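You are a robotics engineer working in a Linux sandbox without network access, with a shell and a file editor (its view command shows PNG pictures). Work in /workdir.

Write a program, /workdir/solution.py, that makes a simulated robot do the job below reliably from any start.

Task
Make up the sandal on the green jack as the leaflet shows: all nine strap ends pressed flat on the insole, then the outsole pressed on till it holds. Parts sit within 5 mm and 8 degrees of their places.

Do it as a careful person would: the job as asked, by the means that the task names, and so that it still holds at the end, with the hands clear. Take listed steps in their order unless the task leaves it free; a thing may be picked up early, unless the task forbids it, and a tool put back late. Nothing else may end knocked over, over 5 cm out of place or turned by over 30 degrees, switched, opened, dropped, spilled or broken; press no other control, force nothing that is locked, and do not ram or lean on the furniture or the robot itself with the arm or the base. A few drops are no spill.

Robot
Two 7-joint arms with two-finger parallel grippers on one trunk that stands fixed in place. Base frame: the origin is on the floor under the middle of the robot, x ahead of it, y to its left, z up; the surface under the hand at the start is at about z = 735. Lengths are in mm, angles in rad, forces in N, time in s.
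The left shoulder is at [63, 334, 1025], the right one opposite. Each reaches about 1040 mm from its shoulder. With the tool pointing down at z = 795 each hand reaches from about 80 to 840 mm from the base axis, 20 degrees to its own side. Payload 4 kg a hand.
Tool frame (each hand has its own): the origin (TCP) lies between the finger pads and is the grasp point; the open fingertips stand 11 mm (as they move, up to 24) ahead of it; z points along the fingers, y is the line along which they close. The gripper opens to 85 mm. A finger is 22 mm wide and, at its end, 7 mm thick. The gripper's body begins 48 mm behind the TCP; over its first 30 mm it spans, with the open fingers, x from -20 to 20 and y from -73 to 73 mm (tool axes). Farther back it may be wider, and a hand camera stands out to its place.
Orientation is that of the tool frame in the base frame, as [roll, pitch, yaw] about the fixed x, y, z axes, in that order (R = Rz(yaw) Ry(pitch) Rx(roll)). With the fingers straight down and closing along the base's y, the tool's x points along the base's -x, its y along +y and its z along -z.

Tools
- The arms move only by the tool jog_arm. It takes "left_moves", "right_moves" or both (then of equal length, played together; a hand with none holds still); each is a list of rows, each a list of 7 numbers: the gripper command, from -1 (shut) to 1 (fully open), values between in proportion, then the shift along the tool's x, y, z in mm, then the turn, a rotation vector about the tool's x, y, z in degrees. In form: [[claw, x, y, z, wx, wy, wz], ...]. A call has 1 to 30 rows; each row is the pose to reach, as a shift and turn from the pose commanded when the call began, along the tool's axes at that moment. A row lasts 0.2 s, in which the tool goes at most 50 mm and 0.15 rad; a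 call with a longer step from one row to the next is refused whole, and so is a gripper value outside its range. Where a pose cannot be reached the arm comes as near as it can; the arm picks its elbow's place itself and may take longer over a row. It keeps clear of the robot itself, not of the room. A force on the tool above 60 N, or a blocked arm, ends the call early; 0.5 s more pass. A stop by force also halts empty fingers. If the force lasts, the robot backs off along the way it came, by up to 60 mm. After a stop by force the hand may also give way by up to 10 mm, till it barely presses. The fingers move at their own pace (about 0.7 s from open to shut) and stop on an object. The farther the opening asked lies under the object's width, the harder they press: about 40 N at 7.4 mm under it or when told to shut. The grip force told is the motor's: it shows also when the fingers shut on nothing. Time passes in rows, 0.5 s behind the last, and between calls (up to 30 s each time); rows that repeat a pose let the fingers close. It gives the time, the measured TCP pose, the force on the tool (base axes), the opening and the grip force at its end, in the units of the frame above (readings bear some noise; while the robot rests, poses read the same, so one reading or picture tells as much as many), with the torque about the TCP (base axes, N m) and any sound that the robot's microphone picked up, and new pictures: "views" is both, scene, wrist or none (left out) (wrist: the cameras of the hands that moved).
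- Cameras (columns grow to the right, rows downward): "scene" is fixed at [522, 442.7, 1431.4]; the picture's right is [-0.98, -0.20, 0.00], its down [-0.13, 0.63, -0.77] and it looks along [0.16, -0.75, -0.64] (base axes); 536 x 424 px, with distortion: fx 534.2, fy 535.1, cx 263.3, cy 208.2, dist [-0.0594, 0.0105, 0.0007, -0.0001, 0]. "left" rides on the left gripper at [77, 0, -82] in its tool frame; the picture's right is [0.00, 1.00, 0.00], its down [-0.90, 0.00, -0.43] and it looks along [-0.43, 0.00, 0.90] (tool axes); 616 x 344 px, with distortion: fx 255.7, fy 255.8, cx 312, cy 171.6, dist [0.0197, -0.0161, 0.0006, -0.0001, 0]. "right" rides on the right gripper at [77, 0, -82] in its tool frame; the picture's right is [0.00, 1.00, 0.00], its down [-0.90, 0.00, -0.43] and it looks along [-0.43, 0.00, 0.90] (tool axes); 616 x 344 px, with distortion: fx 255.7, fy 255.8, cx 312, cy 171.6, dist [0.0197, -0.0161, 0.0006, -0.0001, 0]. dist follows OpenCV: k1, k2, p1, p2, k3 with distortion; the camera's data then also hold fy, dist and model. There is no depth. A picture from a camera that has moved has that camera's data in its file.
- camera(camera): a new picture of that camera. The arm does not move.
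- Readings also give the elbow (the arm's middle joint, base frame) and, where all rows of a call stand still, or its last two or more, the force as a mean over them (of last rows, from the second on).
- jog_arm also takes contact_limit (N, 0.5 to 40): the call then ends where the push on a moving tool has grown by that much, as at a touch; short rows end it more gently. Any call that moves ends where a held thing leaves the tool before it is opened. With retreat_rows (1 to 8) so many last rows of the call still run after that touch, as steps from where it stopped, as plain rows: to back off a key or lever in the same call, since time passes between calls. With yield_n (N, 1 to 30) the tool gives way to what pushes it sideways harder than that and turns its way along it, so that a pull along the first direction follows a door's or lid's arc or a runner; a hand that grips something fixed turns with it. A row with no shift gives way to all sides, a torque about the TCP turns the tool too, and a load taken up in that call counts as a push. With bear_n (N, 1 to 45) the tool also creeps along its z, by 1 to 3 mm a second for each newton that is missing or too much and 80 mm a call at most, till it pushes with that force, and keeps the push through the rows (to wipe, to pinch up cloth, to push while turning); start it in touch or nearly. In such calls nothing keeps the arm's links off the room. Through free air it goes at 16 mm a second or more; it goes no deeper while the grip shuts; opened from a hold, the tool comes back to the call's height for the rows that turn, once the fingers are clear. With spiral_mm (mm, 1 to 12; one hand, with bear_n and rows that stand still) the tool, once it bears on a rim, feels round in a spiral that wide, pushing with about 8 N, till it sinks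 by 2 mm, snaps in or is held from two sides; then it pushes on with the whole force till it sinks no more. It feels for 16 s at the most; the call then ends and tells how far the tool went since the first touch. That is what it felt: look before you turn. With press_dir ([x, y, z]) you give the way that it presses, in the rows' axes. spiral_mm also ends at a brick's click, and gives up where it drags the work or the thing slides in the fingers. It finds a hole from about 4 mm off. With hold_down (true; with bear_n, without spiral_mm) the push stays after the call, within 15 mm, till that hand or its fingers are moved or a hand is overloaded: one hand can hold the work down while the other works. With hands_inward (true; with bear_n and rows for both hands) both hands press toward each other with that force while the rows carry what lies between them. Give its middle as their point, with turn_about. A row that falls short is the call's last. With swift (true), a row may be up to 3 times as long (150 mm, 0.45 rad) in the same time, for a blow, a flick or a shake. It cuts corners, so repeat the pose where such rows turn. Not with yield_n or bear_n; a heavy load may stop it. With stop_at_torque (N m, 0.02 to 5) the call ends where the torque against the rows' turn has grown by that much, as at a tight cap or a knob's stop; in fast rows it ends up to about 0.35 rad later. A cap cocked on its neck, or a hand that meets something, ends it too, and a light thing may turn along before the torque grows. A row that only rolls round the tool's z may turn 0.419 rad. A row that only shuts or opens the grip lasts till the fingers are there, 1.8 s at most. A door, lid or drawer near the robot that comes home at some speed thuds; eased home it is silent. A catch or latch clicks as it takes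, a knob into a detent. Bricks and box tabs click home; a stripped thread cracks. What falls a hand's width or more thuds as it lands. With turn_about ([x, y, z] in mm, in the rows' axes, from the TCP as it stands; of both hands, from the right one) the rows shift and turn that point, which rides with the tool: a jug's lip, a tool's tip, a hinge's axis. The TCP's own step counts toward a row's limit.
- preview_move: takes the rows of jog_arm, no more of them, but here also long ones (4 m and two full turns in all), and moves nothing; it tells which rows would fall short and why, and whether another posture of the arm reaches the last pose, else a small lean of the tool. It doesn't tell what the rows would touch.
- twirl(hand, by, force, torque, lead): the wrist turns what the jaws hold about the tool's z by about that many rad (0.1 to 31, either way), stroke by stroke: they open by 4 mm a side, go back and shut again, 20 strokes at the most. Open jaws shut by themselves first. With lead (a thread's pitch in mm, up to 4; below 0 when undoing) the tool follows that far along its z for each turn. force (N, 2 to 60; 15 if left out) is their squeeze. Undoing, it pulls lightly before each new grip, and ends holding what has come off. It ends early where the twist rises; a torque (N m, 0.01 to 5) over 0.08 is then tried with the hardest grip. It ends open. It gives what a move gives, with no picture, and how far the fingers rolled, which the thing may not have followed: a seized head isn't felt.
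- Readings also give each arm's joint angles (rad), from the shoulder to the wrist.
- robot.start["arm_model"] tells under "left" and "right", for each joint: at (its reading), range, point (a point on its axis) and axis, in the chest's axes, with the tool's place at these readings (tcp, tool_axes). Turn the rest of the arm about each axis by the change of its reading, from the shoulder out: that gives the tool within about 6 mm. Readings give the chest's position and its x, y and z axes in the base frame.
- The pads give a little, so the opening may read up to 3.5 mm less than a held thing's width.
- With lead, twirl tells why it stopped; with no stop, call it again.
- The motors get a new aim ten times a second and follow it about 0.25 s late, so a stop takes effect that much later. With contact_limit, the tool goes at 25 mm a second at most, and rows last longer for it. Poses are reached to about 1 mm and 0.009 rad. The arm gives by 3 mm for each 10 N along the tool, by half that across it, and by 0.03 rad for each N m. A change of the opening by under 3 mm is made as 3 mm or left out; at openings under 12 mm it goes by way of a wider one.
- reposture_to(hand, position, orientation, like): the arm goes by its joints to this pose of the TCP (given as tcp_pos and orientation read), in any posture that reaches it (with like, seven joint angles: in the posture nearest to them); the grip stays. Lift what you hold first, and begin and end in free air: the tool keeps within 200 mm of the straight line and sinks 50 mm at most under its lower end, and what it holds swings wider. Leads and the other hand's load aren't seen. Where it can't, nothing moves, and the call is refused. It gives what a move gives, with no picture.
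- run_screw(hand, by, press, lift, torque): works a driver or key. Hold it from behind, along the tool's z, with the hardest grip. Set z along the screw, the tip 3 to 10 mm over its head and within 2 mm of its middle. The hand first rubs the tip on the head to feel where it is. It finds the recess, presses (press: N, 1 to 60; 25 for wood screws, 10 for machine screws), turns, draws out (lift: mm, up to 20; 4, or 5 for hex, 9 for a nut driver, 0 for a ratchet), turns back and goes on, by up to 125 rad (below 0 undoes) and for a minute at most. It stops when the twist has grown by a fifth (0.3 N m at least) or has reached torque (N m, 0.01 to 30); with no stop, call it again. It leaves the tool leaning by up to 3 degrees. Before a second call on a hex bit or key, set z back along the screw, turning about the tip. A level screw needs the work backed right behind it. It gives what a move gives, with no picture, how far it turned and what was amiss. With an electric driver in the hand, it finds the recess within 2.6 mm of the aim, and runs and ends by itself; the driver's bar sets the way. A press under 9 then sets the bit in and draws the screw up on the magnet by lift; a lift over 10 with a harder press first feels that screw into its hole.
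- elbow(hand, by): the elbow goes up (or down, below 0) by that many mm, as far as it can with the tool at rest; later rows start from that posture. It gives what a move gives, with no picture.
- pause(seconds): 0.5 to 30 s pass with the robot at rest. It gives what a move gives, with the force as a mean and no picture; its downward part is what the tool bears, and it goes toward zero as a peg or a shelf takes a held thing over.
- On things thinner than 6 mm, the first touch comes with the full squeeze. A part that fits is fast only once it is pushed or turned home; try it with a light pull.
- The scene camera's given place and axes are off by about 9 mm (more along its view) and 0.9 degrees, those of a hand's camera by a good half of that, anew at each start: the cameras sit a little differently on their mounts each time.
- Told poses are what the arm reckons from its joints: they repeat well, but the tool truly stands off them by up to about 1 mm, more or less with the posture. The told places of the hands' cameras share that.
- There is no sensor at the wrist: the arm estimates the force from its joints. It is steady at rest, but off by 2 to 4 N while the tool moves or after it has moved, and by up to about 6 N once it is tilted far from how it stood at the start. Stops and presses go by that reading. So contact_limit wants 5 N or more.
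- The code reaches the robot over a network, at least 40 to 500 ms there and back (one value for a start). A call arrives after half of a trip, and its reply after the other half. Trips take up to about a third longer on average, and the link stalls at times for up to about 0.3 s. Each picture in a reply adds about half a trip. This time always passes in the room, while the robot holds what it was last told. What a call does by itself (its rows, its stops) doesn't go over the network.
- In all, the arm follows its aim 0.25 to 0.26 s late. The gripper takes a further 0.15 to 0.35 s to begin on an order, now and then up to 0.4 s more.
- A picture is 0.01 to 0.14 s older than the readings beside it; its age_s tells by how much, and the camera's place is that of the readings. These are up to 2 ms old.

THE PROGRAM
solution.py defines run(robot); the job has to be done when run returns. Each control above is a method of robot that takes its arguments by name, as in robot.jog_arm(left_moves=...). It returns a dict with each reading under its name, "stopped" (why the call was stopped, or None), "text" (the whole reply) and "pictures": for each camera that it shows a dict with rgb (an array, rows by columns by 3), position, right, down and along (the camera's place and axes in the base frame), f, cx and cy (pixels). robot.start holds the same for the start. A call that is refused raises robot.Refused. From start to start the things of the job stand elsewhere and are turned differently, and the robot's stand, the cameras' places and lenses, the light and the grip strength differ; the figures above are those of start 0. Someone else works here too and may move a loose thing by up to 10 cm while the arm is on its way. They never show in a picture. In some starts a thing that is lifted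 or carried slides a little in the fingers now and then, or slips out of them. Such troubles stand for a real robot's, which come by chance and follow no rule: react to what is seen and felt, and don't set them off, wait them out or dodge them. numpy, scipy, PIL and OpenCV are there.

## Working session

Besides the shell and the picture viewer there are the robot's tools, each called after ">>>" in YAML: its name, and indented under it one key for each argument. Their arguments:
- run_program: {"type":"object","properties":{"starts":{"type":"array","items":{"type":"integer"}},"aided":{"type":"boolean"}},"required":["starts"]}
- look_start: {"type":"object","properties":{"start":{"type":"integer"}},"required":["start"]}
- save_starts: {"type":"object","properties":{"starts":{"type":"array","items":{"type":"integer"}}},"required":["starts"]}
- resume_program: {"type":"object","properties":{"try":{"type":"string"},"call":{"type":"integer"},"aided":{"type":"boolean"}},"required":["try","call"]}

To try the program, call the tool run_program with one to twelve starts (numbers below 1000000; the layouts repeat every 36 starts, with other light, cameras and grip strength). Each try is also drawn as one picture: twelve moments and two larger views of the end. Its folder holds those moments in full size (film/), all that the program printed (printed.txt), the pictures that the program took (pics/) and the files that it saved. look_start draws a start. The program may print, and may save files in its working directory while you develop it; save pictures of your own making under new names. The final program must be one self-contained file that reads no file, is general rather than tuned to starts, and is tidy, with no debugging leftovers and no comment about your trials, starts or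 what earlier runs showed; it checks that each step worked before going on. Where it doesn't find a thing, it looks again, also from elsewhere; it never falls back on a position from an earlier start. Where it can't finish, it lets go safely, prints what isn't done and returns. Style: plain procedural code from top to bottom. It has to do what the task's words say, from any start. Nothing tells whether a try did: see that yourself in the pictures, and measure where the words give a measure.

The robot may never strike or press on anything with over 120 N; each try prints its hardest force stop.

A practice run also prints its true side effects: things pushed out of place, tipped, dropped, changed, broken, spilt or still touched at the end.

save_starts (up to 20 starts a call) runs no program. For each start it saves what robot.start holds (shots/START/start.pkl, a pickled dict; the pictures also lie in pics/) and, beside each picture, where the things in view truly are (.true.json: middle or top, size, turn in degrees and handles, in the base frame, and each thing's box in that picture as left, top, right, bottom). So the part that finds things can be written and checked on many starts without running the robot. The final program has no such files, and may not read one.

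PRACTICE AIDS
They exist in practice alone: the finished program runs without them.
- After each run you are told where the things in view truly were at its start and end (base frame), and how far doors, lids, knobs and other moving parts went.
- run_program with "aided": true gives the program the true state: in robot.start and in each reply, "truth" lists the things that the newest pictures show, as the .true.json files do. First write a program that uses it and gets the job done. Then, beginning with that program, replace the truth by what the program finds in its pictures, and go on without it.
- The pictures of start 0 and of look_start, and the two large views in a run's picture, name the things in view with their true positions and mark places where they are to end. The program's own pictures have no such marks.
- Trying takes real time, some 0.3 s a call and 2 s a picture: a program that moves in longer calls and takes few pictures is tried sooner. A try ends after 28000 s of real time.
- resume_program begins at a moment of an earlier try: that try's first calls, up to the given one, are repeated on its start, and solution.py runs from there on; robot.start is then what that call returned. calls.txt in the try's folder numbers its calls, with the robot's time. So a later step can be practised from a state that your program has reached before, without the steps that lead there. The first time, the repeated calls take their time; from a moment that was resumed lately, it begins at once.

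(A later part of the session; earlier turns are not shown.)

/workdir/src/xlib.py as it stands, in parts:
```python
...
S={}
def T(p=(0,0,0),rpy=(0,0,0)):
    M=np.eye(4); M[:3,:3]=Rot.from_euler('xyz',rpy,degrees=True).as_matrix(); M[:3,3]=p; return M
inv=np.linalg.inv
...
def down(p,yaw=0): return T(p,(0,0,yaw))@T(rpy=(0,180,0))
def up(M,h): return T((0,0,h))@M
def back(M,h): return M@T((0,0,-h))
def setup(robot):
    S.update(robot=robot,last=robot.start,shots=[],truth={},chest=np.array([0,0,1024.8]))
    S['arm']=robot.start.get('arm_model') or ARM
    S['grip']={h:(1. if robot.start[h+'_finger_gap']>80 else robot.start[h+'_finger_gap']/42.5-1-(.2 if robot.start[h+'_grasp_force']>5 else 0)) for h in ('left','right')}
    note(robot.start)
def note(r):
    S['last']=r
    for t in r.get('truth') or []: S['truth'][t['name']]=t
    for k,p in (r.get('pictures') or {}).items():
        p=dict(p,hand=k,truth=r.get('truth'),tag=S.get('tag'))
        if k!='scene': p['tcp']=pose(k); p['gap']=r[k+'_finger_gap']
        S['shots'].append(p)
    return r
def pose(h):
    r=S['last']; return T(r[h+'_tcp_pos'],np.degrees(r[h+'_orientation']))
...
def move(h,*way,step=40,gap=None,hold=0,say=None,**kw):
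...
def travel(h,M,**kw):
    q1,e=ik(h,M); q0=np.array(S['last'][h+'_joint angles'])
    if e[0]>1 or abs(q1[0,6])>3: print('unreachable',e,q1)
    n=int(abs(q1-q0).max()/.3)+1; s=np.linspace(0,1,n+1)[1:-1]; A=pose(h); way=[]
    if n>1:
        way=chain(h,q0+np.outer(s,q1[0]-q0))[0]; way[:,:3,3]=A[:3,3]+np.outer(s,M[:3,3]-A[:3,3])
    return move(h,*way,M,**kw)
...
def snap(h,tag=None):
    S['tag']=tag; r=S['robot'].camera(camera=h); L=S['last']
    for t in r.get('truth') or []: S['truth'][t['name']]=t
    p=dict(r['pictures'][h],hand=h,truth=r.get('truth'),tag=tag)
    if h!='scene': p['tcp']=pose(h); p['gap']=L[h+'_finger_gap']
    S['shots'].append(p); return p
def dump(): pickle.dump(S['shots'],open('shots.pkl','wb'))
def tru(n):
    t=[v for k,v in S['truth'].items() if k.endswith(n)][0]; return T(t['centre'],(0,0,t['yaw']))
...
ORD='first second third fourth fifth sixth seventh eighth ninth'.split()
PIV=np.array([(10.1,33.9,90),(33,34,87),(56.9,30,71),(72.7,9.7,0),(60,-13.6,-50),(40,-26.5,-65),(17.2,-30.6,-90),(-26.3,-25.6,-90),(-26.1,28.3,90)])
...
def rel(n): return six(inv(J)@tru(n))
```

>>> resume_program:
  try: "011_start29"
  call: 68
  aided: true

```text
start 29: the program ran to its end; ended at 201 s after 60 calls; force stops 0; side effects: jack outsole is still touched; picture: runs/014_start29/film.png
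truly, at the start (base frame, mm): moulded upper middle [405.0, 97.0, 769.0], turned -65.0 degrees; drilled last middle [638.0, -256.0, 786.0], turned -30.0 degrees; cemented insole middle [794.0, -232.0, 749.0], turned -83.0 degrees; filled outsole middle [747.0, 3.0, 742.0], turned -73.0 degrees; ninth strap end middle [424.0, 135.0, 811.0], turned to 125.0 degrees (shut 0.0, open 125.0); first strap end middle [444.0, 105.0, 810.0], turned to 125.0 degrees (shut 0.0, open 125.0); second strap end middle [454.0, 84.0, 810.0], turned to 125.0 degrees (shut 0.0, open 125.0); eighth strap end middle [366.0, 108.0, 811.0], turned to 125.0 degrees (shut 0.0, open 125.0); third strap end middle [461.0, 59.0, 810.0], turned to 125.0 degrees (shut 0.0, open 125.0); seventh strap end middle [381.0, 67.0, 810.0], turned to 125.0 degrees (shut 0.0, open 125.0); sixth strap end middle [395.0, 47.0, 810.0], turned to 125.0 degrees (shut 0.0, open 125.0); fifth strap end middle [417.0, 33.0, 810.0], turned to 125.0 degrees (shut 0.0, open 125.0); fourth strap end middle [447.0, 32.0, 810.0], turned to 125.0 degrees (shut 0.0, open 125.0); peg block middle [617.0, -245.0, 753.0], turned -30.0 degrees; left footbed middle [609.0, -394.0, 750.0], turned 5.0 degrees; rib rest middle [608.0, -394.0, 741.0], turned 5.0 degrees
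truly, at the end (base frame, mm): moulded upper middle [618.0, -93.0, 821.0], turned 6.0 degrees; drilled last middle [617.0, -91.0, 817.0], turned 6.0 degrees; cemented insole middle [615.0, -92.0, 850.0], turned 7.0 degrees; filled outsole middle [620.0, -92.0, 862.0], turned 6.0 degrees; ninth strap end middle [592.0, -76.0, 856.0], turned to 0.2 degrees (shut 0.0, open 125.0); first strap end middle [627.0, -65.0, 854.0], turned to 0.2 degrees (shut 0.0, open 125.0); peg block middle [617.0, -245.0, 753.0], turned -30.0 degrees; toe rest middle [478.0, 51.0, 753.0], turned 8.0 degrees; rib rest middle [793.0, -232.0, 741.0], turned -83.0 degrees; left footbed middle [609.0, -394.0, 750.0], turned 5.0 degrees; rib rest middle [608.0, -394.0, 741.0], turned 5.0 degrees; left tread sole middle [618.0, -494.0, 742.0], turned 5.0 degrees; left toe strap middle [737.0, -377.0, 759.0], turned 5.0 degrees; leaflet middle [940.0, -87.0, 868.0], turned -87.0 degrees; left instep strap middle [812.0, -368.0, 758.0], turned 5.0 degrees; left midsole middle [797.0, -478.0, 743.0], turned 5.0 degrees
truly, parts that move: ninth strap end turns from 0 (shut) to 125 (open) degrees: 125 at the start, 0.2 to 125 on the way, 0.2 at the end; first strap end turns from 0 (shut) to 125 (open) degrees: 125 at the start, 0.2 to 125 on the way, 0.2 at the end; second strap end turns from 0 (shut) to 125 (open) degrees: 125 at the start, -1.2 to 125 on the way, 0.2 at the end; eighth strap end turns from 0 (shut) to 125 (open) degrees: 125 at the start, 0.2 to 125 on the way, 0.2 at the end; third strap end turns from 0 (shut) to 125 (open) degrees: 125 at the start, -0.7 to 125 on the way, 0.2 at the end; seventh strap end turns from 0 (shut) to 125 (open) degrees: 125 at the start, -1.1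 to 125 on the way, 0.2 at the end; sixth strap end turns from 0 (shut) to 125 (open) degrees: 125 at the start, -1.3 to 125 on the way, 0.2 at the end; fifth strap end turns from 0 (shut) to 125 (open) degrees: 125 at the start, -1.2 to 125 on the way, 0.2 at the end
-0. ] F [-2.9, 0.3, 8.0] gap 0.0 28.7 None
None t 173.0 right None at [590.3 -75.2 904.2] err [-0.5  1.3  5.1 -0.1 -0.1  0. ] F [-0.2, 1.4, 0.6] gap 0.0 31.6 None
      [('upper', [6.6, -1.0, 84.0, -0.2]), ('last', [4.8, 1.2, 81.0, 0.8]), ('insole', [2.7, -0.6, 115.0, 0.8]), ('outsole', [143.7, 83.0, 7.0, -78.2])]
    eighth strap end [593.0, -113.0, 854.0] None None 0.2 [594.0, -121.0, 854.0]
    ninth strap end [590.0, -77.0, 854.0] None None 0.2 [589.0, -68.0, 854.0]
    first strap end [625.0, -66.0, 854.0] None None 0.2 [625.0, -59.0, 854.0]
    seventh strap end [637.0, -115.0, 854.0] None None 0.2 [638.0, -122.0, 854.0]
    second strap end [648.0, -64.0, 854.0] None None 0.2 [647.0, -56.0, 854.0]
    sixth strap end [656.0, -110.0, 854.0] None None 0.2 [660.0, -116.0, 854.0]
    fifth strap end [673.0, -96.0, 854.0] None None 0.2 [679.0, -101.0, 854.0]
    fourth strap end [682.0, -78.0, 854.0] None None 0.2 [689.0, -77.0, 854.0]
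    third strap end [670.0, -65.0, 854.0] None None 0.2 [671.0, -58.0, 854.0]
      [('upper', [6.6, -1.0, 84.0, -0.2]), ('last', [4.8, 1.2, 81.0, 0.8]), ('insole', [2.7, -0.6, 115.0, 0.8]), ('outsole', [143.7, 83.0, 7.0, -78.2])]
in t 187.1 left None at [737.2  31.8 759.7] err [-0.4 -0.   0.5  0.1 -0.1  0.4] F [-1.6, -1.1, 0.4] gap 72.3 0.0 None
shut t 189.9 left stopped in row 6 (left hand): the held thing left the tool; the commanded pose is now the measured one at [736.9  32.1 759.6] err [-0.4  0.2 -0.  -0.   0.1 -0. ] F [-1.8, -0.7, 0.9] gap 59.7 1.4 None
    filled outsole [746.0, 2.0, 742.0] -73.0 0 None None
lift t 191.8 left None at [737.   31.2 785.5] err [ 0.3  0.3 -0.1  0.1  0.   0.4] F [-0.6, -0.5, -3.4] gap 52.5 2.0 None
lift t 193.1 left None at [697.5  31.8 930. ] err [-0.2 -0.3  0.3 -0.1 -0.1 -0.3] F [-1.5, -0.1, -1.2] gap 52.5 1.8 None
    filled outsole [706.0, 5.0, 905.0] -73.0 29 None None
[  20.7   -0.3   31.4 -179.9  -14.9    0.2] [ 24.4  -1.   25.5 180.  -15.   -0. ]
above t 197.2 left None at [587.5 -96.8 910.7] err [-1.6  1.7 -0.6 -0.3 -0.2  0.1] F [-1.6, 0.1, -0.4] gap 52.5 1.8 None
      [('upper', [6.6, -1.0, 84.0, -0.2]), ('last', [4.8, 1.2, 81.0, 0.8]), ('insole', [2.7, -0.6, 115.0, 0.8]), ('outsole', [4.6, -1.8, 152.0, -0.2])]
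down t 201.2 left None at [589.4 -95.1 880.7] err [ 0.7  0.2 -1.1  0.2  0.  -0.2] F [-0.9, 0.1, 1.5] gap 56.7 17.3 None
      [('upper', [6.6, -1.0, 86.0, 0.8]), ('last', [5.8, 1.1, 82.0, 0.8]), ('insole', [3.7, 0.3, 115.0, 1.8]), ('outsole', [8.7, -0.2, 127.0, 0.8])]
```

View /workdir/runs/013_start29/film.png

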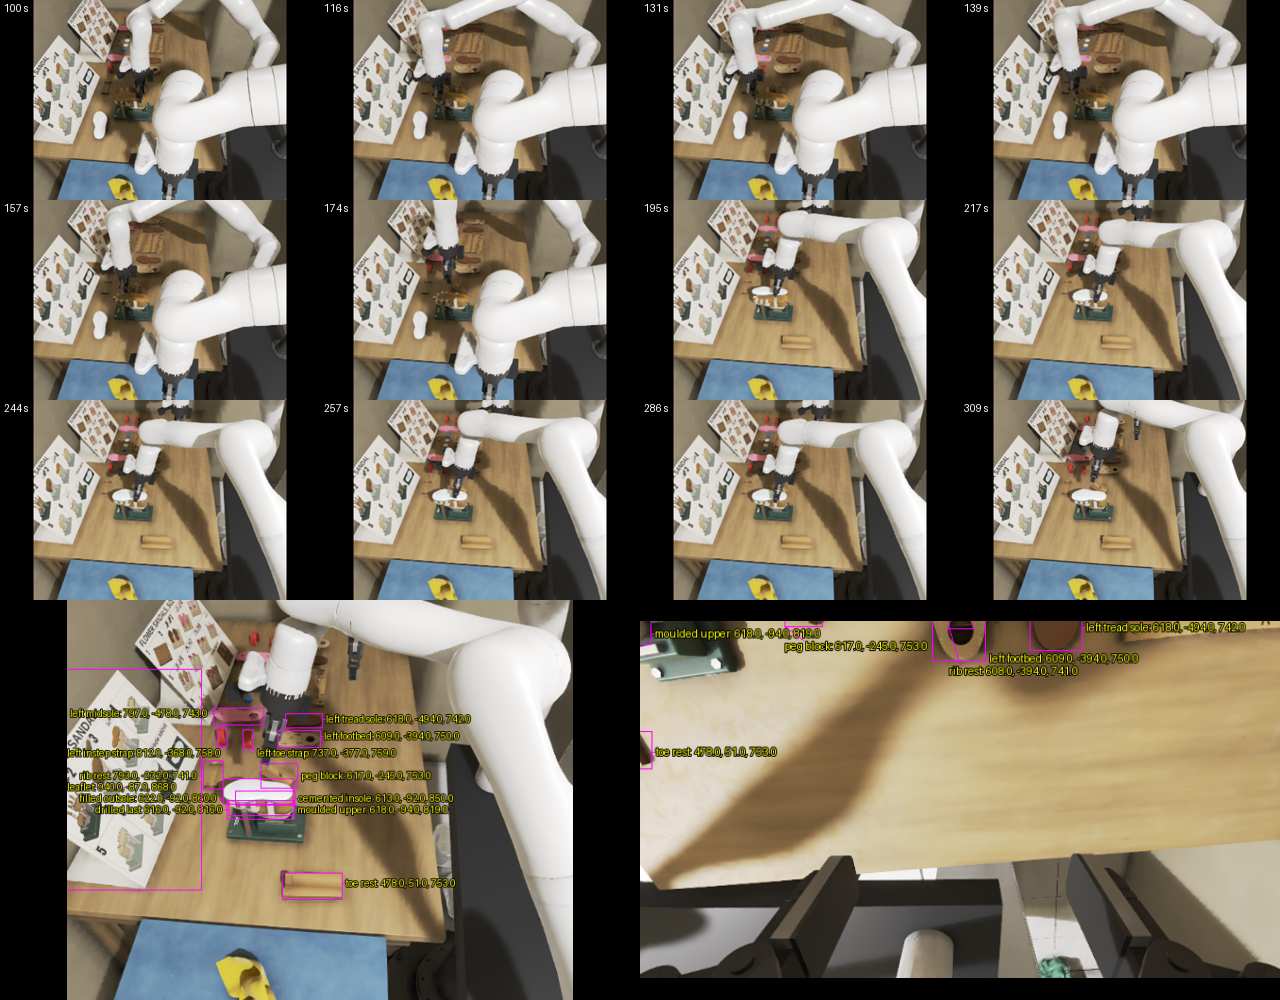

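```bash
cd /workdir; grep -v "strap end" runs/014_start29/printed.txt | cut -c1-150 | head -24
```

```text
None t 110.5 right None at [648.9 -63.4 876.3] err [ 1.  -0.6  5.8 -0.   0.1 -0. ] F [-2.3, 1.5, 7.7] gap 0.0 29.2 None
None t 111.7 right None at [647.8 -64.5 904.5] err [-1.2  1.   3.8 -0.1  0.3 -0. ] F [-1.5, 0.7, 1.5] gap 0.0 30.9 None
      [('upper', [6.5, -3.0, 84.0, -0.2]), ('last', [5.7, 0.1, 81.0, -1.2]), ('insole', [5.6, -1.9, 115.0, -1.2]), ('outsole', [143.7, 83.0, 7.0, -78.
None t 118.3 right None at [ 657.6 -112.   876.2] err [0.4 1.2 5.9 0.1 0.1 0. ] F [-0.3, -1.1, 7.8] gap 0.0 29.1 None
None t 119.5 right None at [ 657.4 -110.9  904.3] err [-0.1 -1.1  3.9  0.  -0.1 -0. ] F [-2.0, -0.7, 1.9] gap 0.0 30.5 None
None t 125.8 right None at [627.  -65.4 877.2] err [ 0.6 -0.9  5.4  0.1  0.2  0.1] F [-0.8, 0.4, 8.2] gap 0.0 29.1 None
None t 127.0 right None at [626.5 -66.  906.7] err [-0.6  0.6  2.5 -0.1 -0.2  0. ] F [-0.2, 1.2, 1.8] gap 0.0 31.3 None
None t 133.2 right None at [ 638.9 -116.7  877.1] err [0.9 1.3 4.1 0.1 0.2 0.1] F [0.6, -0.4, 8.7] gap 0.0 29.1 None
None t 134.5 right None at [ 637.6 -115.8  904.7] err [-1.2 -1.   4.4  0.1 -0.2 -0.1] F [-0.4, 0.3, 1.7] gap 0.0 31.2 None
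      [('upper', [5.7, 0.1, 84.0, -0.2]), ('last', [4.8, 1.2, 81.0, -0.2]), ('insole', [4.6, -0.8, 115.0, -0.2]), ('outsole', [143.7, 83.0, 7.0, -78.2
None t 141.2 right None at [671.2 -64.  876. ] err [ 0.8 -0.6  5.6  0.1  0.2 -0. ] F [-0.2, -0.3, 7.2] gap 0.0 29.0 None
None t 142.4 right None at [670.4 -64.9 903.5] err [-0.9  0.9  4.5 -0.1 -0.2  0. ] F [-0.1, 0.4, -0.2] gap 0.0 31.3 None
None t 148.9 right None at [676.  -97.6 875.9] err [ 1.8 -0.   5.4  0.1  0.3  0.1] F [0.0, -1.6, 7.6] gap 0.0 28.6 None
None t 150.1 right None at [674.8 -97.3 903.1] err [-1.2 -0.4  4.8 -0.  -0.2  0. ] F [0.9, 1.0, 1.6] gap 0.0 31.6 None
None t 156.7 right None at [684.8 -78.1 874.7] err [ 1.5 -0.5  7.2  0.1  0.4  0.1] F [-0.1, 0.4, 7.0] gap 0.0 28.8 None
None t 157.9 right None at [683.  -78.4 901.6] err [-1.8  0.2  5.1 -0.1 -0.3 -0.1] F [-1.9, 1.6, 1.2] gap 0.0 31.5 None
      [('upper', [5.6, -0.9, 84.0, -0.2]), ('last', [4.8, 1.2, 81.0, 0.8]), ('insole', [2.7, 0.4, 115.0, 0.8]), ('outsole', [143.7, 83.0, 7.0, -78.2])
None t 164.5 right None at [ 594.3 -115.3  877.6] err [-0.3  0.6  4.2  0.   0.1  0. ] F [-1.9, -1.7, 8.1] gap 0.0 28.6 None
None t 165.7 right None at [ 593.8 -114.8  905.6] err [-0.5 -0.6  4.   0.1 -0.1  0.1] F [1.1, 0.2, 1.2] gap 0.0 31.3 None
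None t 171.8 right None at [590.7 -73.9 877.3] err [ 0.4 -1.4  4.1  0.1  0.2 -0. ] F [-2.9, 0.3, 8.0] gap 0.0 28.7 None
None t 173.0 right None at [590.3 -75.2 904.2] err [-0.5  1.3  5.1 -0.1 -0.1  0. ] F [-0.2, 1.4, 0.6] gap 0.0 31.6 None
      [('upper', [6.6, -1.0, 84.0, -0.2]), ('last', [4.8, 1.2, 81.0, 0.8]), ('insole', [2.7, -0.6, 115.0, 0.8]), ('outsole', [143.7, 83.0, 7.0, -78.2]
      [('upper', [6.6, -1.0, 84.0, -0.2]), ('last', [4.8, 1.2, 81.0, 0.8]), ('insole', [2.7, -0.6, 115.0, 0.8]), ('outsole', [143.7, 83.0, 7.0, -78.2]
in t 187.1 left None at [737.2  31.8 759.7] err [-0.4 -0.   0.5  0.1 -0.1  0.4] F [-1.6, -1.1, 0.4] gap 72.3 0.0 None
```

```bash
cd /workdir; sed -n '108,128p' runs/014_start29/calls.txt | tr '\n' ';'; cat > src/x2.py <<'E'
J=T((611.3,-92.6,735),(0,0,5.16))
U=J@T((6.9,-2,84.4))
def st(): print('     ',[(n,rel(n).round(1)[[0,1,2,5]].tolist()) for n in ('upper','last','insole','outsole')],S['truth']['filled outsole']['tilt'])
def run(robot):
    setup(robot); h='left'; snap(h)
    O=T((747,3,742),(0,0,-73))
    G=T((-18,-1,-1),(0,-15,0))@down((0,0,20),180)
    travel(h,T((-40,0,130))@O@G,gap=72)
    move(h,back(O@G,25)); move(h,O@G,step=15,contact_limit=6)
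    move(h,gap=0,hold=5,say='shut')
    move(h,up(O@G,25),step=6); move(h,T((-40,0,170))@O@G); snap(h)
    H=inv(pose(h))@tru('outsole')
    P=J@T((3.2,-.3,125.5),(0,0,.8))@inv(H)
    travel(h,up(P,50)); move(h,up(P,15)); move(h,up(P,8))
    move(h,up(P,-4),step=2,contact_limit=5,say='down'); snap(h); st()
    P=pose(h)
    def test():
        for z in (2,4,7,10): r=move(h,up(P,z),step=3); print('   pull',z,(pose(h)-P)[2,3].round(1),r[h+'_force'],r[h+'_finger_gap'],[l for l in r['text'].split('\n') if 'sound' in l])
        snap(h); st()
        held=tru('upper')[2,3]>824 or tru('outsole')[2,3]<865
        move(h,up(P,-1),step=2,contact_limit=5)
        return held
    for F,xs in ((30,[-6]),(45,[-6]),(40,[-40,25,-6])):
        move(h,gap=72,hold=4); move(h,up(P,30)); move(h,J@down((-6,0,134+23+10),180),gap=0,hold=3)
        for x in xs:
            move(h,J@down((x,0,134+23+10),180))
            move(h,J@down((x,0,134+23-5),180),step=2,contact_limit=5)
            r=move(h,hold=29,bear_n=F,say='press %d'%F); print([l for l in r['text'].split('\n') if 'sound' in l])
            move(h,up(pose(h),20+.75*F),step=10)
        move(h,up(P,30),gap=72,hold=3); snap(h); st(); move(h,P,step=10); move(h,gap=0,hold=4)
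        if test(): break
    move(h,gap=72,hold=4); move(h,up(P,120)); snap(h); st()
    dump()
E
cat src/arm.py src/xlib.py src/x2.py > solution.py
```

```text
108 173.0 s jog_arm;109 173.1 s camera;110 174.4 s jog_arm;111 174.5 s camera;112 177.1 s jog_arm;113 180.2 s jog_arm;114 183.2 s jog_arm;115 183.3 s camera;116 184.7 s jog_arm;117 187.1 s jog_arm;118 187.1 s camera;119 189.9 s jog_arm;120 190.0 s camera;121 191.8 s jog_arm;122 193.1 s jog_arm;123 193.2 s camera;124 196.3 s jog_arm;125 197.2 s jog_arm;126 197.3 s camera;127 201.2 s jog_arm;128 201.2 s camera;
```

>>> resume_program:
  try: "014_start29"
  call: 113
  aided: true

```text
start 29: the program ran to its end; ended at 231 s after 33 calls; force stops 0; side effects: none; picture: runs/015_start29/film.png
truly, at the start (base frame, mm): moulded upper middle [405.0, 97.0, 769.0], turned -65.0 degrees; drilled last middle [638.0, -256.0, 786.0], turned -30.0 degrees; cemented insole middle [794.0, -232.0, 749.0], turned -83.0 degrees; filled outsole middle [747.0, 3.0, 742.0], turned -73.0 degrees; ninth strap end middle [424.0, 135.0, 811.0], turned to 125.0 degrees (shut 0.0, open 125.0); first strap end middle [444.0, 105.0, 810.0], turned to 125.0 degrees (shut 0.0, open 125.0); second strap end middle [454.0, 84.0, 810.0], turned to 125.0 degrees (shut 0.0, open 125.0); eighth strap end middle [366.0, 108.0, 811.0], turned to 125.0 degrees (shut 0.0, open 125.0); third strap end middle [461.0, 59.0, 810.0], turned to 125.0 degrees (shut 0.0, open 125.0); seventh strap end middle [381.0, 67.0, 810.0], turned to 125.0 degrees (shut 0.0, open 125.0); sixth strap end middle [395.0, 47.0, 810.0], turned to 125.0 degrees (shut 0.0, open 125.0); fifth strap end middle [417.0, 33.0, 810.0],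 turned to 125.0 degrees (shut 0.0, open 125.0); fourth strap end middle [447.0, 32.0, 810.0], turned to 125.0 degrees (shut 0.0, open 125.0); peg block middle [617.0, -245.0, 753.0], turned -30.0 degrees; left footbed middle [609.0, -394.0, 750.0], turned 5.0 degrees; rib rest middle [608.0, -394.0, 741.0], turned 5.0 degrees
truly, at the end (base frame, mm): moulded upper middle [619.0, -94.0, 819.0], turned 5.0 degrees; drilled last middle [617.0, -91.0, 816.0], turned 5.0 degrees; cemented insole middle [616.0, -92.0, 850.0], turned 6.0 degrees; filled outsole middle [616.0, -92.0, 860.0], turned 6.0 degrees; ninth strap end middle [591.0, -77.0, 854.0], turned to 0.2 degrees (shut 0.0, open 125.0); peg block middle [617.0, -245.0, 753.0], turned -30.0 degrees; left footbed middle [609.0, -394.0, 750.0], turned 5.0 degrees; rib rest middle [608.0, -394.0, 741.0], turned 5.0 degrees; toe rest middle [478.0, 51.0, 753.0], turned 8.0 degrees; left tread sole middle [618.0, -494.0, 742.0], turned 5.0 degrees; rib rest middle [793.0, -232.0, 741.0], turned -83.0 degrees; left toe strap middle [737.0, -377.0, 759.0], turned 5.0 degrees; leaflet middle [940.0, -87.0, 868.0], turned -87.0 degrees; left instep strap middle [812.0, -368.0, 758.0], turned 5.0 degrees; left midsole middle [797.0, -478.0, 743.0], turned 5.0 degrees
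truly, parts that move: ninth strap end turns from 0 (shut) to 125 (open) degrees: 125 at the start, -2 to 125 on the way, 0.2 at the end; first strap end turns from 0 (shut) to 125 (open) degrees: 125 at the start, -1.1 to 125 on the way, 0.2 at the end; second strap end turns from 0 (shut) to 125 (open) degrees: 125 at the start, -1.2 to 125 on the way, 0.2 at the end; eighth strap end turns from 0 (shut) to 125 (open) degrees: 125 at the start, -1.2 to 125 on the way, 0.2 at the end; third strap end turns from 0 (shut) to 125 (open) degrees: 125 at the start, 0.2 to 125 on the way, 0.2 at the end; seventh strap end turns from 0 (shut) to 125 (open) degrees: 125 at the start, -1.1 to 125 on the way, 0.2 at the end; sixth strap end turns from 0 (shut) to 125 (open) degrees: 125 at the start, -1.3 to 125 on the way, 0.2 at the end; fifth strap end turns from 0 (shut) to 125 (open) degrees: 125 at the start, -1.2 to 125 on the way, 0.2 at the end
shut t 189.5 left None at [740.   25.3 762.5] err [ 0.4 -0.3 -2.1  0.2  0.2 -0.2] F [0.2, -0.6, 1.5] gap 39.6 33.9 None
None t 191.7 left None at [739.   24.5 782.5] err [-0.5  0.4  2.8 -0.1 -0.   0.1] F [-0.4, -0.4, -2.2] gap 39.6 33.8 None
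down t 200.4 left None at [591.2 -95.6 878.4] err [ 1.   0.2 -1.5 -0.   0.1 -0.1] F [-2.2, 1.1, 2.7] gap 58.5 38.9 None
      [('upper', [5.6, -0.9, 84.0, 0.8]), ('last', [4.8, 1.2, 82.0, 0.8]), ('insole', [3.7, 0.3, 115.0, 0.8]), ('outsole', [3.7, 0.3, 126.0, 1.8])] 0
None t 208.7 left stopped in row 8 (left hand): the force on the tool changed by as much as was asked; the commanded pose now lies on the row's line, as far along as the tool got at [605.2 -94.1 892. ] err [-0.2  0.9 -5.   0.2 -0.2  0.1] F [-0.6, -0.4, 1.2] gap 0.0 22.9 None
press 30 t 215.3 left None at [606.9 -95.5 890.4] err [ 1.6  1.6  1.6 -0.9  0.6  0.2] F [-3.9, 1.8, 29.5] gap 0.0 29.0 None
[]
None t 216.8 left None at [605.9 -93.5 906.9] err [-1.  -2.4 26.   0.9 -0.6 -0.2] F [0.7, -0.5, -0.7] gap 0.0 23.4 None
      [('upper', [7.5, -2.1, 84.0, 0.8]), ('last', [4.7, 0.2, 81.0, 0.8]), ('insole', [4.7, 0.2, 115.0, 0.8]), ('outsole', [4.7, 0.2, 125.0, 1.8])] 0
   pull 2 1.4 [-1.2, 0.0, -1.9] 58.5 []
   pull 4 3.9 [-1.2, 0.4, -4.0] 58.5 []
   pull 7 6.3 [-1.0, -1.1, -4.0] 58.5 []
   pull 10 9.9 [-2.2, 0.6, -4.5] 58.5 []
      [('upper', [7.5, -2.1, 94.0, -0.2]), ('last', [5.7, 0.1, 90.0, 0.8]), ('insole', [4.6, -0.8, 126.0, 0.8]), ('outsole', [4.6, -0.8, 135.0, 0.8])] 1
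None t 227.9 left None at [590.7 -95.7 879.4] err [ 0.   0.  -2.1 -0.1  0.1 -0.2] F [-0.9, 0.2, -0.8] gap 58.5 38.6 None
      [('upper', [7.5, -2.1, 84.0, -0.2]), ('last', [5.8, 1.1, 81.0, -0.2]), ('insole', [4.7, 0.2, 115.0, 0.8]), ('outsole', [4.7, 0.2, 125.0, 0.8])] 0
```

```bash
cd /workdir; sed -n '113,128p' runs/015_start29/calls.txt | tr '\n' ';'; cat > src/x2.py <<'E'
J=T((611.3,-92.6,735),(0,0,5.16))
U=J@T((6.9,-2,84.4))
def st(): print('     ',[(n,rel(n).round(1)[[0,1,2,5]].tolist()) for n in ('upper','last','insole','outsole')],S['truth']['filled outsole']['tilt'])
def run(robot):
    setup(robot); h='left'; S['grip'][h]=-1; snap(h)
    for dx in (6,4.5,3,1.5):
        H=inv(pose(h))@tru('outsole')
        P=J@T((rel('insole')[0]+dx-.5,0,125.5),(0,0,.5))@inv(H)
        if dx==6: travel(h,up(P,50)); move(h,up(P,15))
        move(h,up(P,8))
        move(h,up(P,-4),step=2,contact_limit=5); snap(h); st()
        P=pose(h)
        move(h,gap=72,hold=4); move(h,up(P,30)); move(h,J@down((-6,0,134+23+10),180),gap=0,hold=3)
        move(h,J@down((-6,0,134+23-5),180),step=2,contact_limit=5)
        F=40
        try: r=move(h,hold=29,bear_n=F,yield_n=3,say='press %d'%F)
        except robot.Refused as e: print(e); r=move(h,hold=29,bear_n=F,say='press %d'%F)
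        move(h,up(pose(h),20+.75*F),step=10)
        move(h,up(P,30),gap=72,hold=3); snap(h); st(); move(h,P,step=10)
        move(h,up(P,4),step=2); f0=note(robot.pause(seconds=1.5))[h+'_force']; move(h,P,step=2); move(h,gap=0,hold=4)
        move(h,up(P,4),step=2); f1=note(robot.pause(seconds=1.5))[h+'_force']; snap(h); print(f0,f1); st()
        if tru('upper')[2,3]>821: break
    dump()
E
cat src/arm.py src/xlib.py src/x2.py > solution.py
```

```text
113 180.2 s jog_arm;114 180.3 s camera;115 183.5 s jog_arm;116 184.9 s jog_arm;117 186.6 s jog_arm;118 189.5 s jog_arm;119 191.7 s jog_arm;120 193.2 s jog_arm;121 193.3 s camera;122 196.4 s jog_arm;123 197.8 s jog_arm;124 198.6 s jog_arm;125 200.4 s jog_arm;126 200.5 s camera;127 202.7 s jog_arm;128 203.7 s jog_arm;
```

>>> resume_program:
  try: "015_start29"
  call: 120
  aided: true

```text
start 29: the program ran to its end; ended at 324 s after 79 calls; force stops 0; side effects: jack outsole is still touched; picture: runs/016_start29/film.png
truly, at the start (base frame, mm): moulded upper middle [405.0, 97.0, 769.0], turned -65.0 degrees; drilled last middle [638.0, -256.0, 786.0], turned -30.0 degrees; cemented insole middle [794.0, -232.0, 749.0], turned -83.0 degrees; filled outsole middle [747.0, 3.0, 742.0], turned -73.0 degrees; ninth strap end middle [424.0, 135.0, 811.0], turned to 125.0 degrees (shut 0.0, open 125.0); first strap end middle [444.0, 105.0, 810.0], turned to 125.0 degrees (shut 0.0, open 125.0); second strap end middle [454.0, 84.0, 810.0], turned to 125.0 degrees (shut 0.0, open 125.0); eighth strap end middle [366.0, 108.0, 811.0], turned to 125.0 degrees (shut 0.0, open 125.0); third strap end middle [461.0, 59.0, 810.0], turned to 125.0 degrees (shut 0.0, open 125.0); seventh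 strap end middle [381.0, 67.0, 810.0], turned to 125.0 degrees (shut 0.0, open 125.0); sixth strap end middle [395.0, 47.0, 810.0], turned to 125.0 degrees (shut 0.0, open 125.0); fifth strap end middle [417.0, 33.0, 810.0], turned to 125.0 degrees (shut 0.0, open 125.0); fourth strap end middle [447.0, 32.0, 810.0], turned to 125.0 degrees (shut 0.0, open 125.0); peg block middle [617.0, -245.0, 753.0], turned -30.0 degrees; left footbed middle [609.0, -394.0, 750.0], turned 5.0 degrees; rib rest middle [608.0, -394.0, 741.0], turned 5.0 degrees
truly, at the end (base frame, mm): moulded upper middle [618.0, -94.0, 819.0], turned 6.0 degrees; drilled last middle [616.0, -92.0, 816.0], turned 6.0 degrees; cemented insole middle [603.0, -92.0, 850.0], turned 4.0 degrees; filled outsole middle [606.0, -94.0, 866.0], turned 6.0 degrees; ninth strap end middle [590.0, -78.0, 854.0], turned to 0.2 degrees (shut 0.0, open 125.0); sixth strap end middle [656.0, -111.0, 854.0], turned to 0.2 degrees (shut 0.0, open 125.0); fifth strap end middle [674.0, -97.0, 854.0], turned to 0.2 degrees (shut 0.0, open 125.0); fourth strap end middle [682.0, -79.0, 854.0], turned to 0.2 degrees (shut 0.0, open 125.0); peg block middle [617.0, -245.0, 753.0], turned -30.0 degrees; toe rest middle [478.0, 51.0, 753.0], turned 8.0 degrees; rib rest middle [793.0, -232.0, 741.0], turned -83.0 degrees; left footbed middle [609.0, -394.0, 750.0], turned 5.0 degrees; rib rest middle [608.0, -394.0, 741.0], turned 5.0 degrees; left tread sole middle [618.0, -494.0, 742.0], turned 5.0 degrees; left toe strap middle [737.0, -377.0, 759.0], turned 5.0 degrees; leaflet middle [940.0, -87.0, 868.0], turned -87.0 degrees
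truly, parts that move: ninth strap end turns from 0 (shut) to 125 (open) degrees: 125 at the start, -0 to 125 on the way, 0.2 at the end; first strap end turns from 0 (shut) to 125 (open) degrees: 125 at the start, -0 to 125 on the way, 0.2 at the end; second strap end turns from 0 (shut) to 125 (open) degrees: 125 at the start, -0 to 125 on the way, 0.2 at the end; eighth strap end turns from 0 (shut) to 125 (open) degrees: 125 at the start, -2 to 125 on the way, 0.2 at the end; third strap end turns from 0 (shut) to 125 (open) degrees: 125 at the start, 0 to 125 on the way, 0.2 at the end; seventh strap end turns from 0 (shut) to 125 (open) degrees: 125 at the start, -0 to 125 on the way, 0.2 at the end; sixth strap end turns from 0 (shut) to 125 (open) degrees: 125 at the start, -0 to 125 on the way, 0.2 at the end; fifth strap end turns from 0 (shut) to 125 (open) degrees: 125 at the start, 0 to 125 on the way, 0.2 at the end
ch as was asked; the commanded pose now lies on the row's line, as far along as the tool got at [592.8 -95.3 879.3] err [ 1.   0.2 -4.9 -0.  -0.1  0.2] F [-1.4, 0.2, 0.9] gap 59.7 38.3 None
      [('upper', [5.6, -0.9, 84.0, -0.2]), ('last', [4.8, 1.2, 81.0, 0.8]), ('insole', [-1.3, -0.3, 115.0, 0.8]), ('outsole', [0.7, -0.5, 126.0, 0.8])] 1
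None t 271.2 left stopped in row 8 (left hand): the force on the tool changed by as much as was asked; the commanded pose now lies on the row's line, as far along as the tool got at [605.5 -93.5 892. ] err [ 0.1  0.4 -5.   0.   0.  -0.1] F [-0.5, -0.4, 1.8] gap 0.0 29.2 None
press 40 t 277.8 left None at [606.9 -94.4 890.1] err [ 1.3  1.   1.9 -0.8  0.   0.1] F [-1.1, 0.7, 40.1] gap 0.0 29.5 None
None t 279.4 left None at [602.7 -90.1 902.9] err [-3.8 -5.1 37.1  1.5 -1.8 -0. ] F [0.2, 0.1, -1.2] gap 0.0 31.8 None
      [('upper', [5.6, -0.9, 84.0, -0.2]), ('last', [4.8, 1.2, 81.0, 0.8]), ('insole', [-5.1, 2.1, 115.0, 0.8]), ('outsole', [-2.1, 1.8, 125.0, 0.8])] 0
[0.2, 0.2, -0.5] [-2.2, -0.4, -1.3]
      [('upper', [5.6, -0.9, 84.0, 0.8]), ('last', [4.8, 1.2, 81.0, 0.8]), ('insole', [-6.3, 0.2, 115.0, 0.8]), ('outsole', [-2.3, -0.2, 128.0, -0.2])] 1
None t 295.5 left stopped in row 6 (left hand): the force on the tool changed by as much as was asked; the commanded pose now lies on the row's line, as far along as the tool got at [590.2 -96.7 881. ] err [ 1.5  1.  -4.5  0.1 -0.  -0.2] F [-1.5, 0.3, 1.8] gap 60.3 38.4 None
      [('upper', [5.6, -0.9, 84.0, 0.8]), ('last', [4.8, 1.2, 81.0, 0.8]), ('insole', [-7.1, 2.3, 115.0, 0.8]), ('outsole', [-5.4, -0.9, 126.0, 0.8])] 1
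None t 302.7 left stopped in row 8 (left hand): the force on the tool changed by as much as was asked; the commanded pose now lies on the row's line, as far along as the tool got at [605.2 -93.5 892.2] err [-0.2  0.3 -5.2  0.1 -0.4  0.1] F [-0.9, 0.1, 1.0] gap 0.0 31.5 None
press 40 t 309.3 left None at [605.2 -92.5 891.5] err [ 0.1 -1.   0.7 -1.5  0.3 -0.1] F [-1.3, 1.4, 39.4] gap 0.0 29.0 None
None t 310.9 left None at [601.4 -89.5 906.1] err [-3.5 -4.2 35.3  1.6 -1.6 -0.2] F [-0.3, -1.0, -1.6] gap 0.0 30.9 None
      [('upper', [5.6, -0.9, 84.0, -0.2]), ('last', [4.8, 1.2, 81.0, 0.8]), ('insole', [-8.1, 2.3, 115.0, 0.8]), ('outsole', [-5.3, 0.1, 126.0, 0.8])] 3
[-0.8, -0.5, -2.6] [-1.1, -0.8, -1.9]
      [('upper', [6.5, -2.0, 84.0, 0.8]), ('last', [4.7, 0.2, 81.0, 0.8]), ('insole', [-8.2, 1.3, 115.0, -1.2]), ('outsole', [-5.4, -0.9, 131.0, 0.8])] 3
```

```bash
cd /workdir; cat runs/016_start29/printed.txt | sed 's/stopped in row.*got/STOP/' | head -20
```

```text
      [('upper', [6.6, -1.0, 84.0, -0.2]), ('last', [4.8, 1.2, 82.0, 0.8]), ('insole', [2.7, -0.6, 115.0, 0.8]), ('outsole', [8.8, 0.8, 125.0, 0.8])] 0
None t 207.7 left None at [605.2 -93.2 890.5] err [-0.1  0.  -3.5 -0.  -0.2  0.2] F [-1.8, 0.9, 4.3] gap 0.0 23.3 None
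press 40 t 214.3 left None at [605.6 -93.3 890.1] err [ 0.4  0.1  0.4 -0.1  0.1  1.1] F [0.2, -0.8, 39.8] gap 0.0 28.5 None
None t 216.1 left None at [601.3 -89.2 903.4] err [-4.  -4.5 36.7  1.8 -2.1  0.2] F [0.8, 0.2, -0.4] gap 0.0 22.9 None
      [('upper', [5.6, -0.9, 84.0, -0.2]), ('last', [4.8, 1.2, 81.0, 0.8]), ('insole', [0.8, 1.5, 115.0, 0.8]), ('outsole', [6.9, 2.0, 125.0, -0.2])] 0
[-1.1, -0.6, -1.5] [-0.3, -0.5, -1.4]
      [('upper', [5.6, -1.9, 84.0, -0.2]), ('last', [4.8, 1.2, 81.0, 0.8]), ('insole', [0.7, -0.5, 115.0, 0.8]), ('outsole', [6.7, -0.0, 129.0, 0.8])] 1
None t 232.6 left STOP at [594.7 -94.9 877.2] err [ 1.7 -0.  -3.  -0.1  0.1  0.1] F [-1.2, -0.4, 0.6] gap 58.8 39.0 None
      [('upper', [5.6, -1.9, 84.0, -0.2]), ('last', [4.8, 1.2, 82.0, 0.8]), ('insole', [1.7, -0.6, 115.0, 0.8]), ('outsole', [5.7, 0.1, 125.0, 0.8])] 1
None t 240.1 left STOP at [605.4 -93.3 890.4] err [ 0.1  0.2 -3.4 -0.1 -0.1  0.2] F [-0.2, 0.1, 2.9] gap 0.0 29.7 None
press 40 t 246.7 left None at [605.6 -93.4 890. ] err [ 0.2  0.1  0.4 -0.7  0.3  0.2] F [-0.6, 1.2, 40.2] gap 0.0 28.3 None
None t 248.3 left None at [601.8 -90.3 905.7] err [-3.6 -3.9 34.2  1.4 -1.5 -0.1] F [-0.5, -0.3, -2.0] gap 0.0 30.0 None
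      [('upper', [5.6, -0.9, 84.0, -0.2]), ('last', [4.8, 1.2, 81.0, 0.8]), ('insole', [-2.1, 1.8, 115.0, 0.8]), ('outsole', [1.9, 2.4, 125.0, -0.2])] 0
[-1.5, 0.4, -0.8] [-1.2, -0.4, -1.6]
      [('upper', [5.6, -0.9, 84.0, -0.2]), ('last', [4.8, 1.2, 81.0, 0.8]), ('insole', [-1.3, -0.3, 115.0, 0.8]), ('outsole', [2.7, 0.4, 128.0, 0.8])] 1
None t 264.0 left STOP at [592.8 -95.3 879.3] err [ 1.   0.2 -4.9 -0.  -0.1  0.2] F [-1.4, 0.2, 0.9] gap 59.7 38.3 None
      [('upper', [5.6, -0.9, 84.0, -0.2]), ('last', [4.8, 1.2, 81.0, 0.8]), ('insole', [-1.3, -0.3, 115.0, 0.8]), ('outsole', [0.7, -0.5, 126.0, 0.8])] 1
None t 271.2 left STOP at [605.5 -93.5 892. ] err [ 0.1  0.4 -5.   0.   0.  -0.1] F [-0.5, -0.4, 1.8] gap 0.0 29.2 None
press 40 t 277.8 left None at [606.9 -94.4 890.1] err [ 1.3  1.   1.9 -0.8  0.   0.1] F [-1.1, 0.7, 40.1] gap 0.0 29.5 None
None t 279.4 left None at [602.7 -90.1 902.9] err [-3.8 -5.1 37.1  1.5 -1.8 -0. ] F [0.2, 0.1, -1.2] gap 0.0 31.8 None
```

```bash
cd /workdir; cat > src/x2.py <<'E'
J=T((611.3,-92.6,735),(0,0,5.16))
U=J@T((6.9,-2,84.4))
def st(): print('     ',[(n,rel(n).round(1)[[0,1,2,5]].tolist()) for n in ('upper','last','insole')])
def run(robot):
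    setup(robot); h='right'
    move(h,U@down((0,0,100),180),gap=0,hold=3)
    for k,zs in ((0,(2,1,0,-1,-2,-3)),(3,(0,-1,-2,-3,-4,-5,-7)),(2,(0,-1.5,-3,-5))):
        x,y,a=PIV[k]; o=np.array([np.cos(np.radians(a)),np.sin(np.radians(a)),0]); r=11*abs(o[0])+7*abs(o[1])
        for z in zs:
            at=lambda d,z:U@down(np.array([x,y,34.5+24+z])+o*d,180)
            move(h,at(r+15,24),step=30)
            move(h,at(r+15,5),at(-7,5),step=8)
            A=pose(h)
            r_=move(h,at(-7,z),step=2,hold=3); p=pose(h)[2,3]
            move(h,up(pose(h),32),step=15); snap(h); now=S['truth'][ORD[k]+' strap end']['now']
            print(k,z,p,r_[h+'_force'],now); st()
            if now<5: break
    dump()
E
cat src/arm.py src/xlib.py src/x2.py > solution.py
```

```text
(no output)
```

>>> resume_program:
  try: "011_start29"
  call: 68
  aided: true

```text
start 29: the program ran to its end; ended at 130 s after 21 calls; force stops 0; side effects: none; picture: runs/017_start29/film.png
truly, at the start (base frame, mm): moulded upper middle [405.0, 97.0, 769.0], turned -65.0 degrees; drilled last middle [638.0, -256.0, 786.0], turned -30.0 degrees; cemented insole middle [794.0, -232.0, 749.0], turned -83.0 degrees; filled outsole middle [747.0, 3.0, 742.0], turned -73.0 degrees; ninth strap end middle [424.0, 135.0, 811.0], turned to 125.0 degrees (shut 0.0, open 125.0); first strap end middle [444.0, 105.0, 810.0], turned to 125.0 degrees (shut 0.0, open 125.0); second strap end middle [454.0, 84.0, 810.0], turned to 125.0 degrees (shut 0.0, open 125.0); eighth strap end middle [366.0, 108.0, 811.0], turned to 125.0 degrees (shut 0.0, open 125.0); third strap end middle [461.0, 59.0, 810.0], turned to 125.0 degrees (shut 0.0, open 125.0); seventh strap end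 middle [381.0, 67.0, 810.0], turned to 125.0 degrees (shut 0.0, open 125.0); sixth strap end middle [395.0, 47.0, 810.0], turned to 125.0 degrees (shut 0.0, open 125.0); fifth strap end middle [417.0, 33.0, 810.0], turned to 125.0 degrees (shut 0.0, open 125.0); fourth strap end middle [447.0, 32.0, 810.0], turned to 125.0 degrees (shut 0.0, open 125.0); peg block middle [617.0, -245.0, 753.0], turned -30.0 degrees; left footbed middle [609.0, -394.0, 750.0], turned 5.0 degrees; rib rest middle [608.0, -394.0, 741.0], turned 5.0 degrees
truly, at the end (base frame, mm): moulded upper middle [617.0, -94.0, 819.0], turned 4.0 degrees; drilled last middle [616.0, -92.0, 816.0], turned 4.0 degrees; cemented insole middle [616.0, -94.0, 850.0], turned 5.0 degrees; filled outsole middle [747.0, 3.0, 742.0], turned -73.0 degrees; second strap end middle [648.0, -54.0, 860.0], turned to 125.0 degrees (shut 0.0, open 125.0); third strap end middle [670.0, -68.0, 854.0], turned to 0.2 degrees (shut 0.0, open 125.0); fourth strap end middle [682.0, -80.0, 854.0], turned to 0.2 degrees (shut 0.0, open 125.0); fifth strap end middle [681.0, -107.0, 860.0], turned to 125.0 degrees (shut 0.0, open 125.0); first strap end middle [626.0, -67.0, 854.0], turned to 0.2 degrees (shut 0.0, open 125.0); sixth strap end middle [661.0, -122.0, 860.0], turned to 125.0 degrees (shut 0.0, open 125.0); seventh strap end middle [637.0, -128.0, 860.0], turned to 125.0 degrees (shut 0.0, open 125.0); eighth strap end middle [593.0, -127.0, 861.0], turned to 125.0 degrees (shut 0.0, open 125.0); peg block middle [617.0, -245.0, 753.0], turned -30.0 degrees; rib rest middle [793.0, -232.0, 741.0], turned -83.0 degrees; leaflet middle [940.0, -87.0, 868.0], turned -87.0 degrees; toe rest middle [478.0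, 51.0, 753.0], turned 8.0 degrees
truly, parts that move: ninth strap end turns from 0 (shut) to 125 (open) degrees: 125 at the start, 125 to 125 on the way, 125 at the end; first strap end turns from 0 (shut) to 125 (open) degrees: 125 at the start, 0.2 to 145.8 on the way, 0.2 at the end; second strap end turns from 0 (shut) to 125 (open) degrees: 125 at the start, 125 to 125 on the way, 125 at the end; eighth strap end turns from 0 (shut) to 125 (open) degrees: 125 at the start, 125 to 125 on the way, 125 at the end; third strap end turns from 0 (shut) to 125 (open) degrees: 125 at the start, 0.2 to 125 on the way, 0.2 at the end; seventh strap end turns from 0 (shut) to 125 (open) degrees: 125 at the start, 125 to 125 on the way, 125 at the end; sixth strap end turns from 0 (shut) to 125 (open) degrees: 125 at the start, 125 to 125 on the way, 125 at the end; fifth strap end turns from 0 (shut) to 125 (open) degrees: 125 at the start, 125 to 125 on the way, 125 at the end
0 2 879.6 [-0.3, -0.8, 1.9] 145.8
      [('upper', [6.5, -3.0, 84.0, -0.2]), ('last', [5.7, 0.1, 81.0, -0.2]), ('insole', [5.6, -1.9, 115.0, -0.2])]
0 1 879.3 [-0.7, -0.3, 0.9] 0.2
      [('upper', [6.5, -3.0, 84.0, -0.2]), ('last', [5.7, 0.1, 81.0, -0.2]), ('insole', [5.6, -0.9, 115.0, -0.2])]
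3 0 878.0 [2.1, 0.7, -0.2] 0.2
      [('upper', [5.5, -2.9, 84.0, -0.2]), ('last', [4.7, 0.2, 81.0, -0.2]), ('insole', [4.6, -1.8, 115.0, -0.2])]
2 0 878.4 [-1.7, -0.6, 0.6] 0.2
      [('upper', [5.6, -1.9, 84.0, -1.2]), ('last', [4.7, 0.2, 81.0, -1.2]), ('insole', [4.6, -1.8, 115.0, -0.2])]
```

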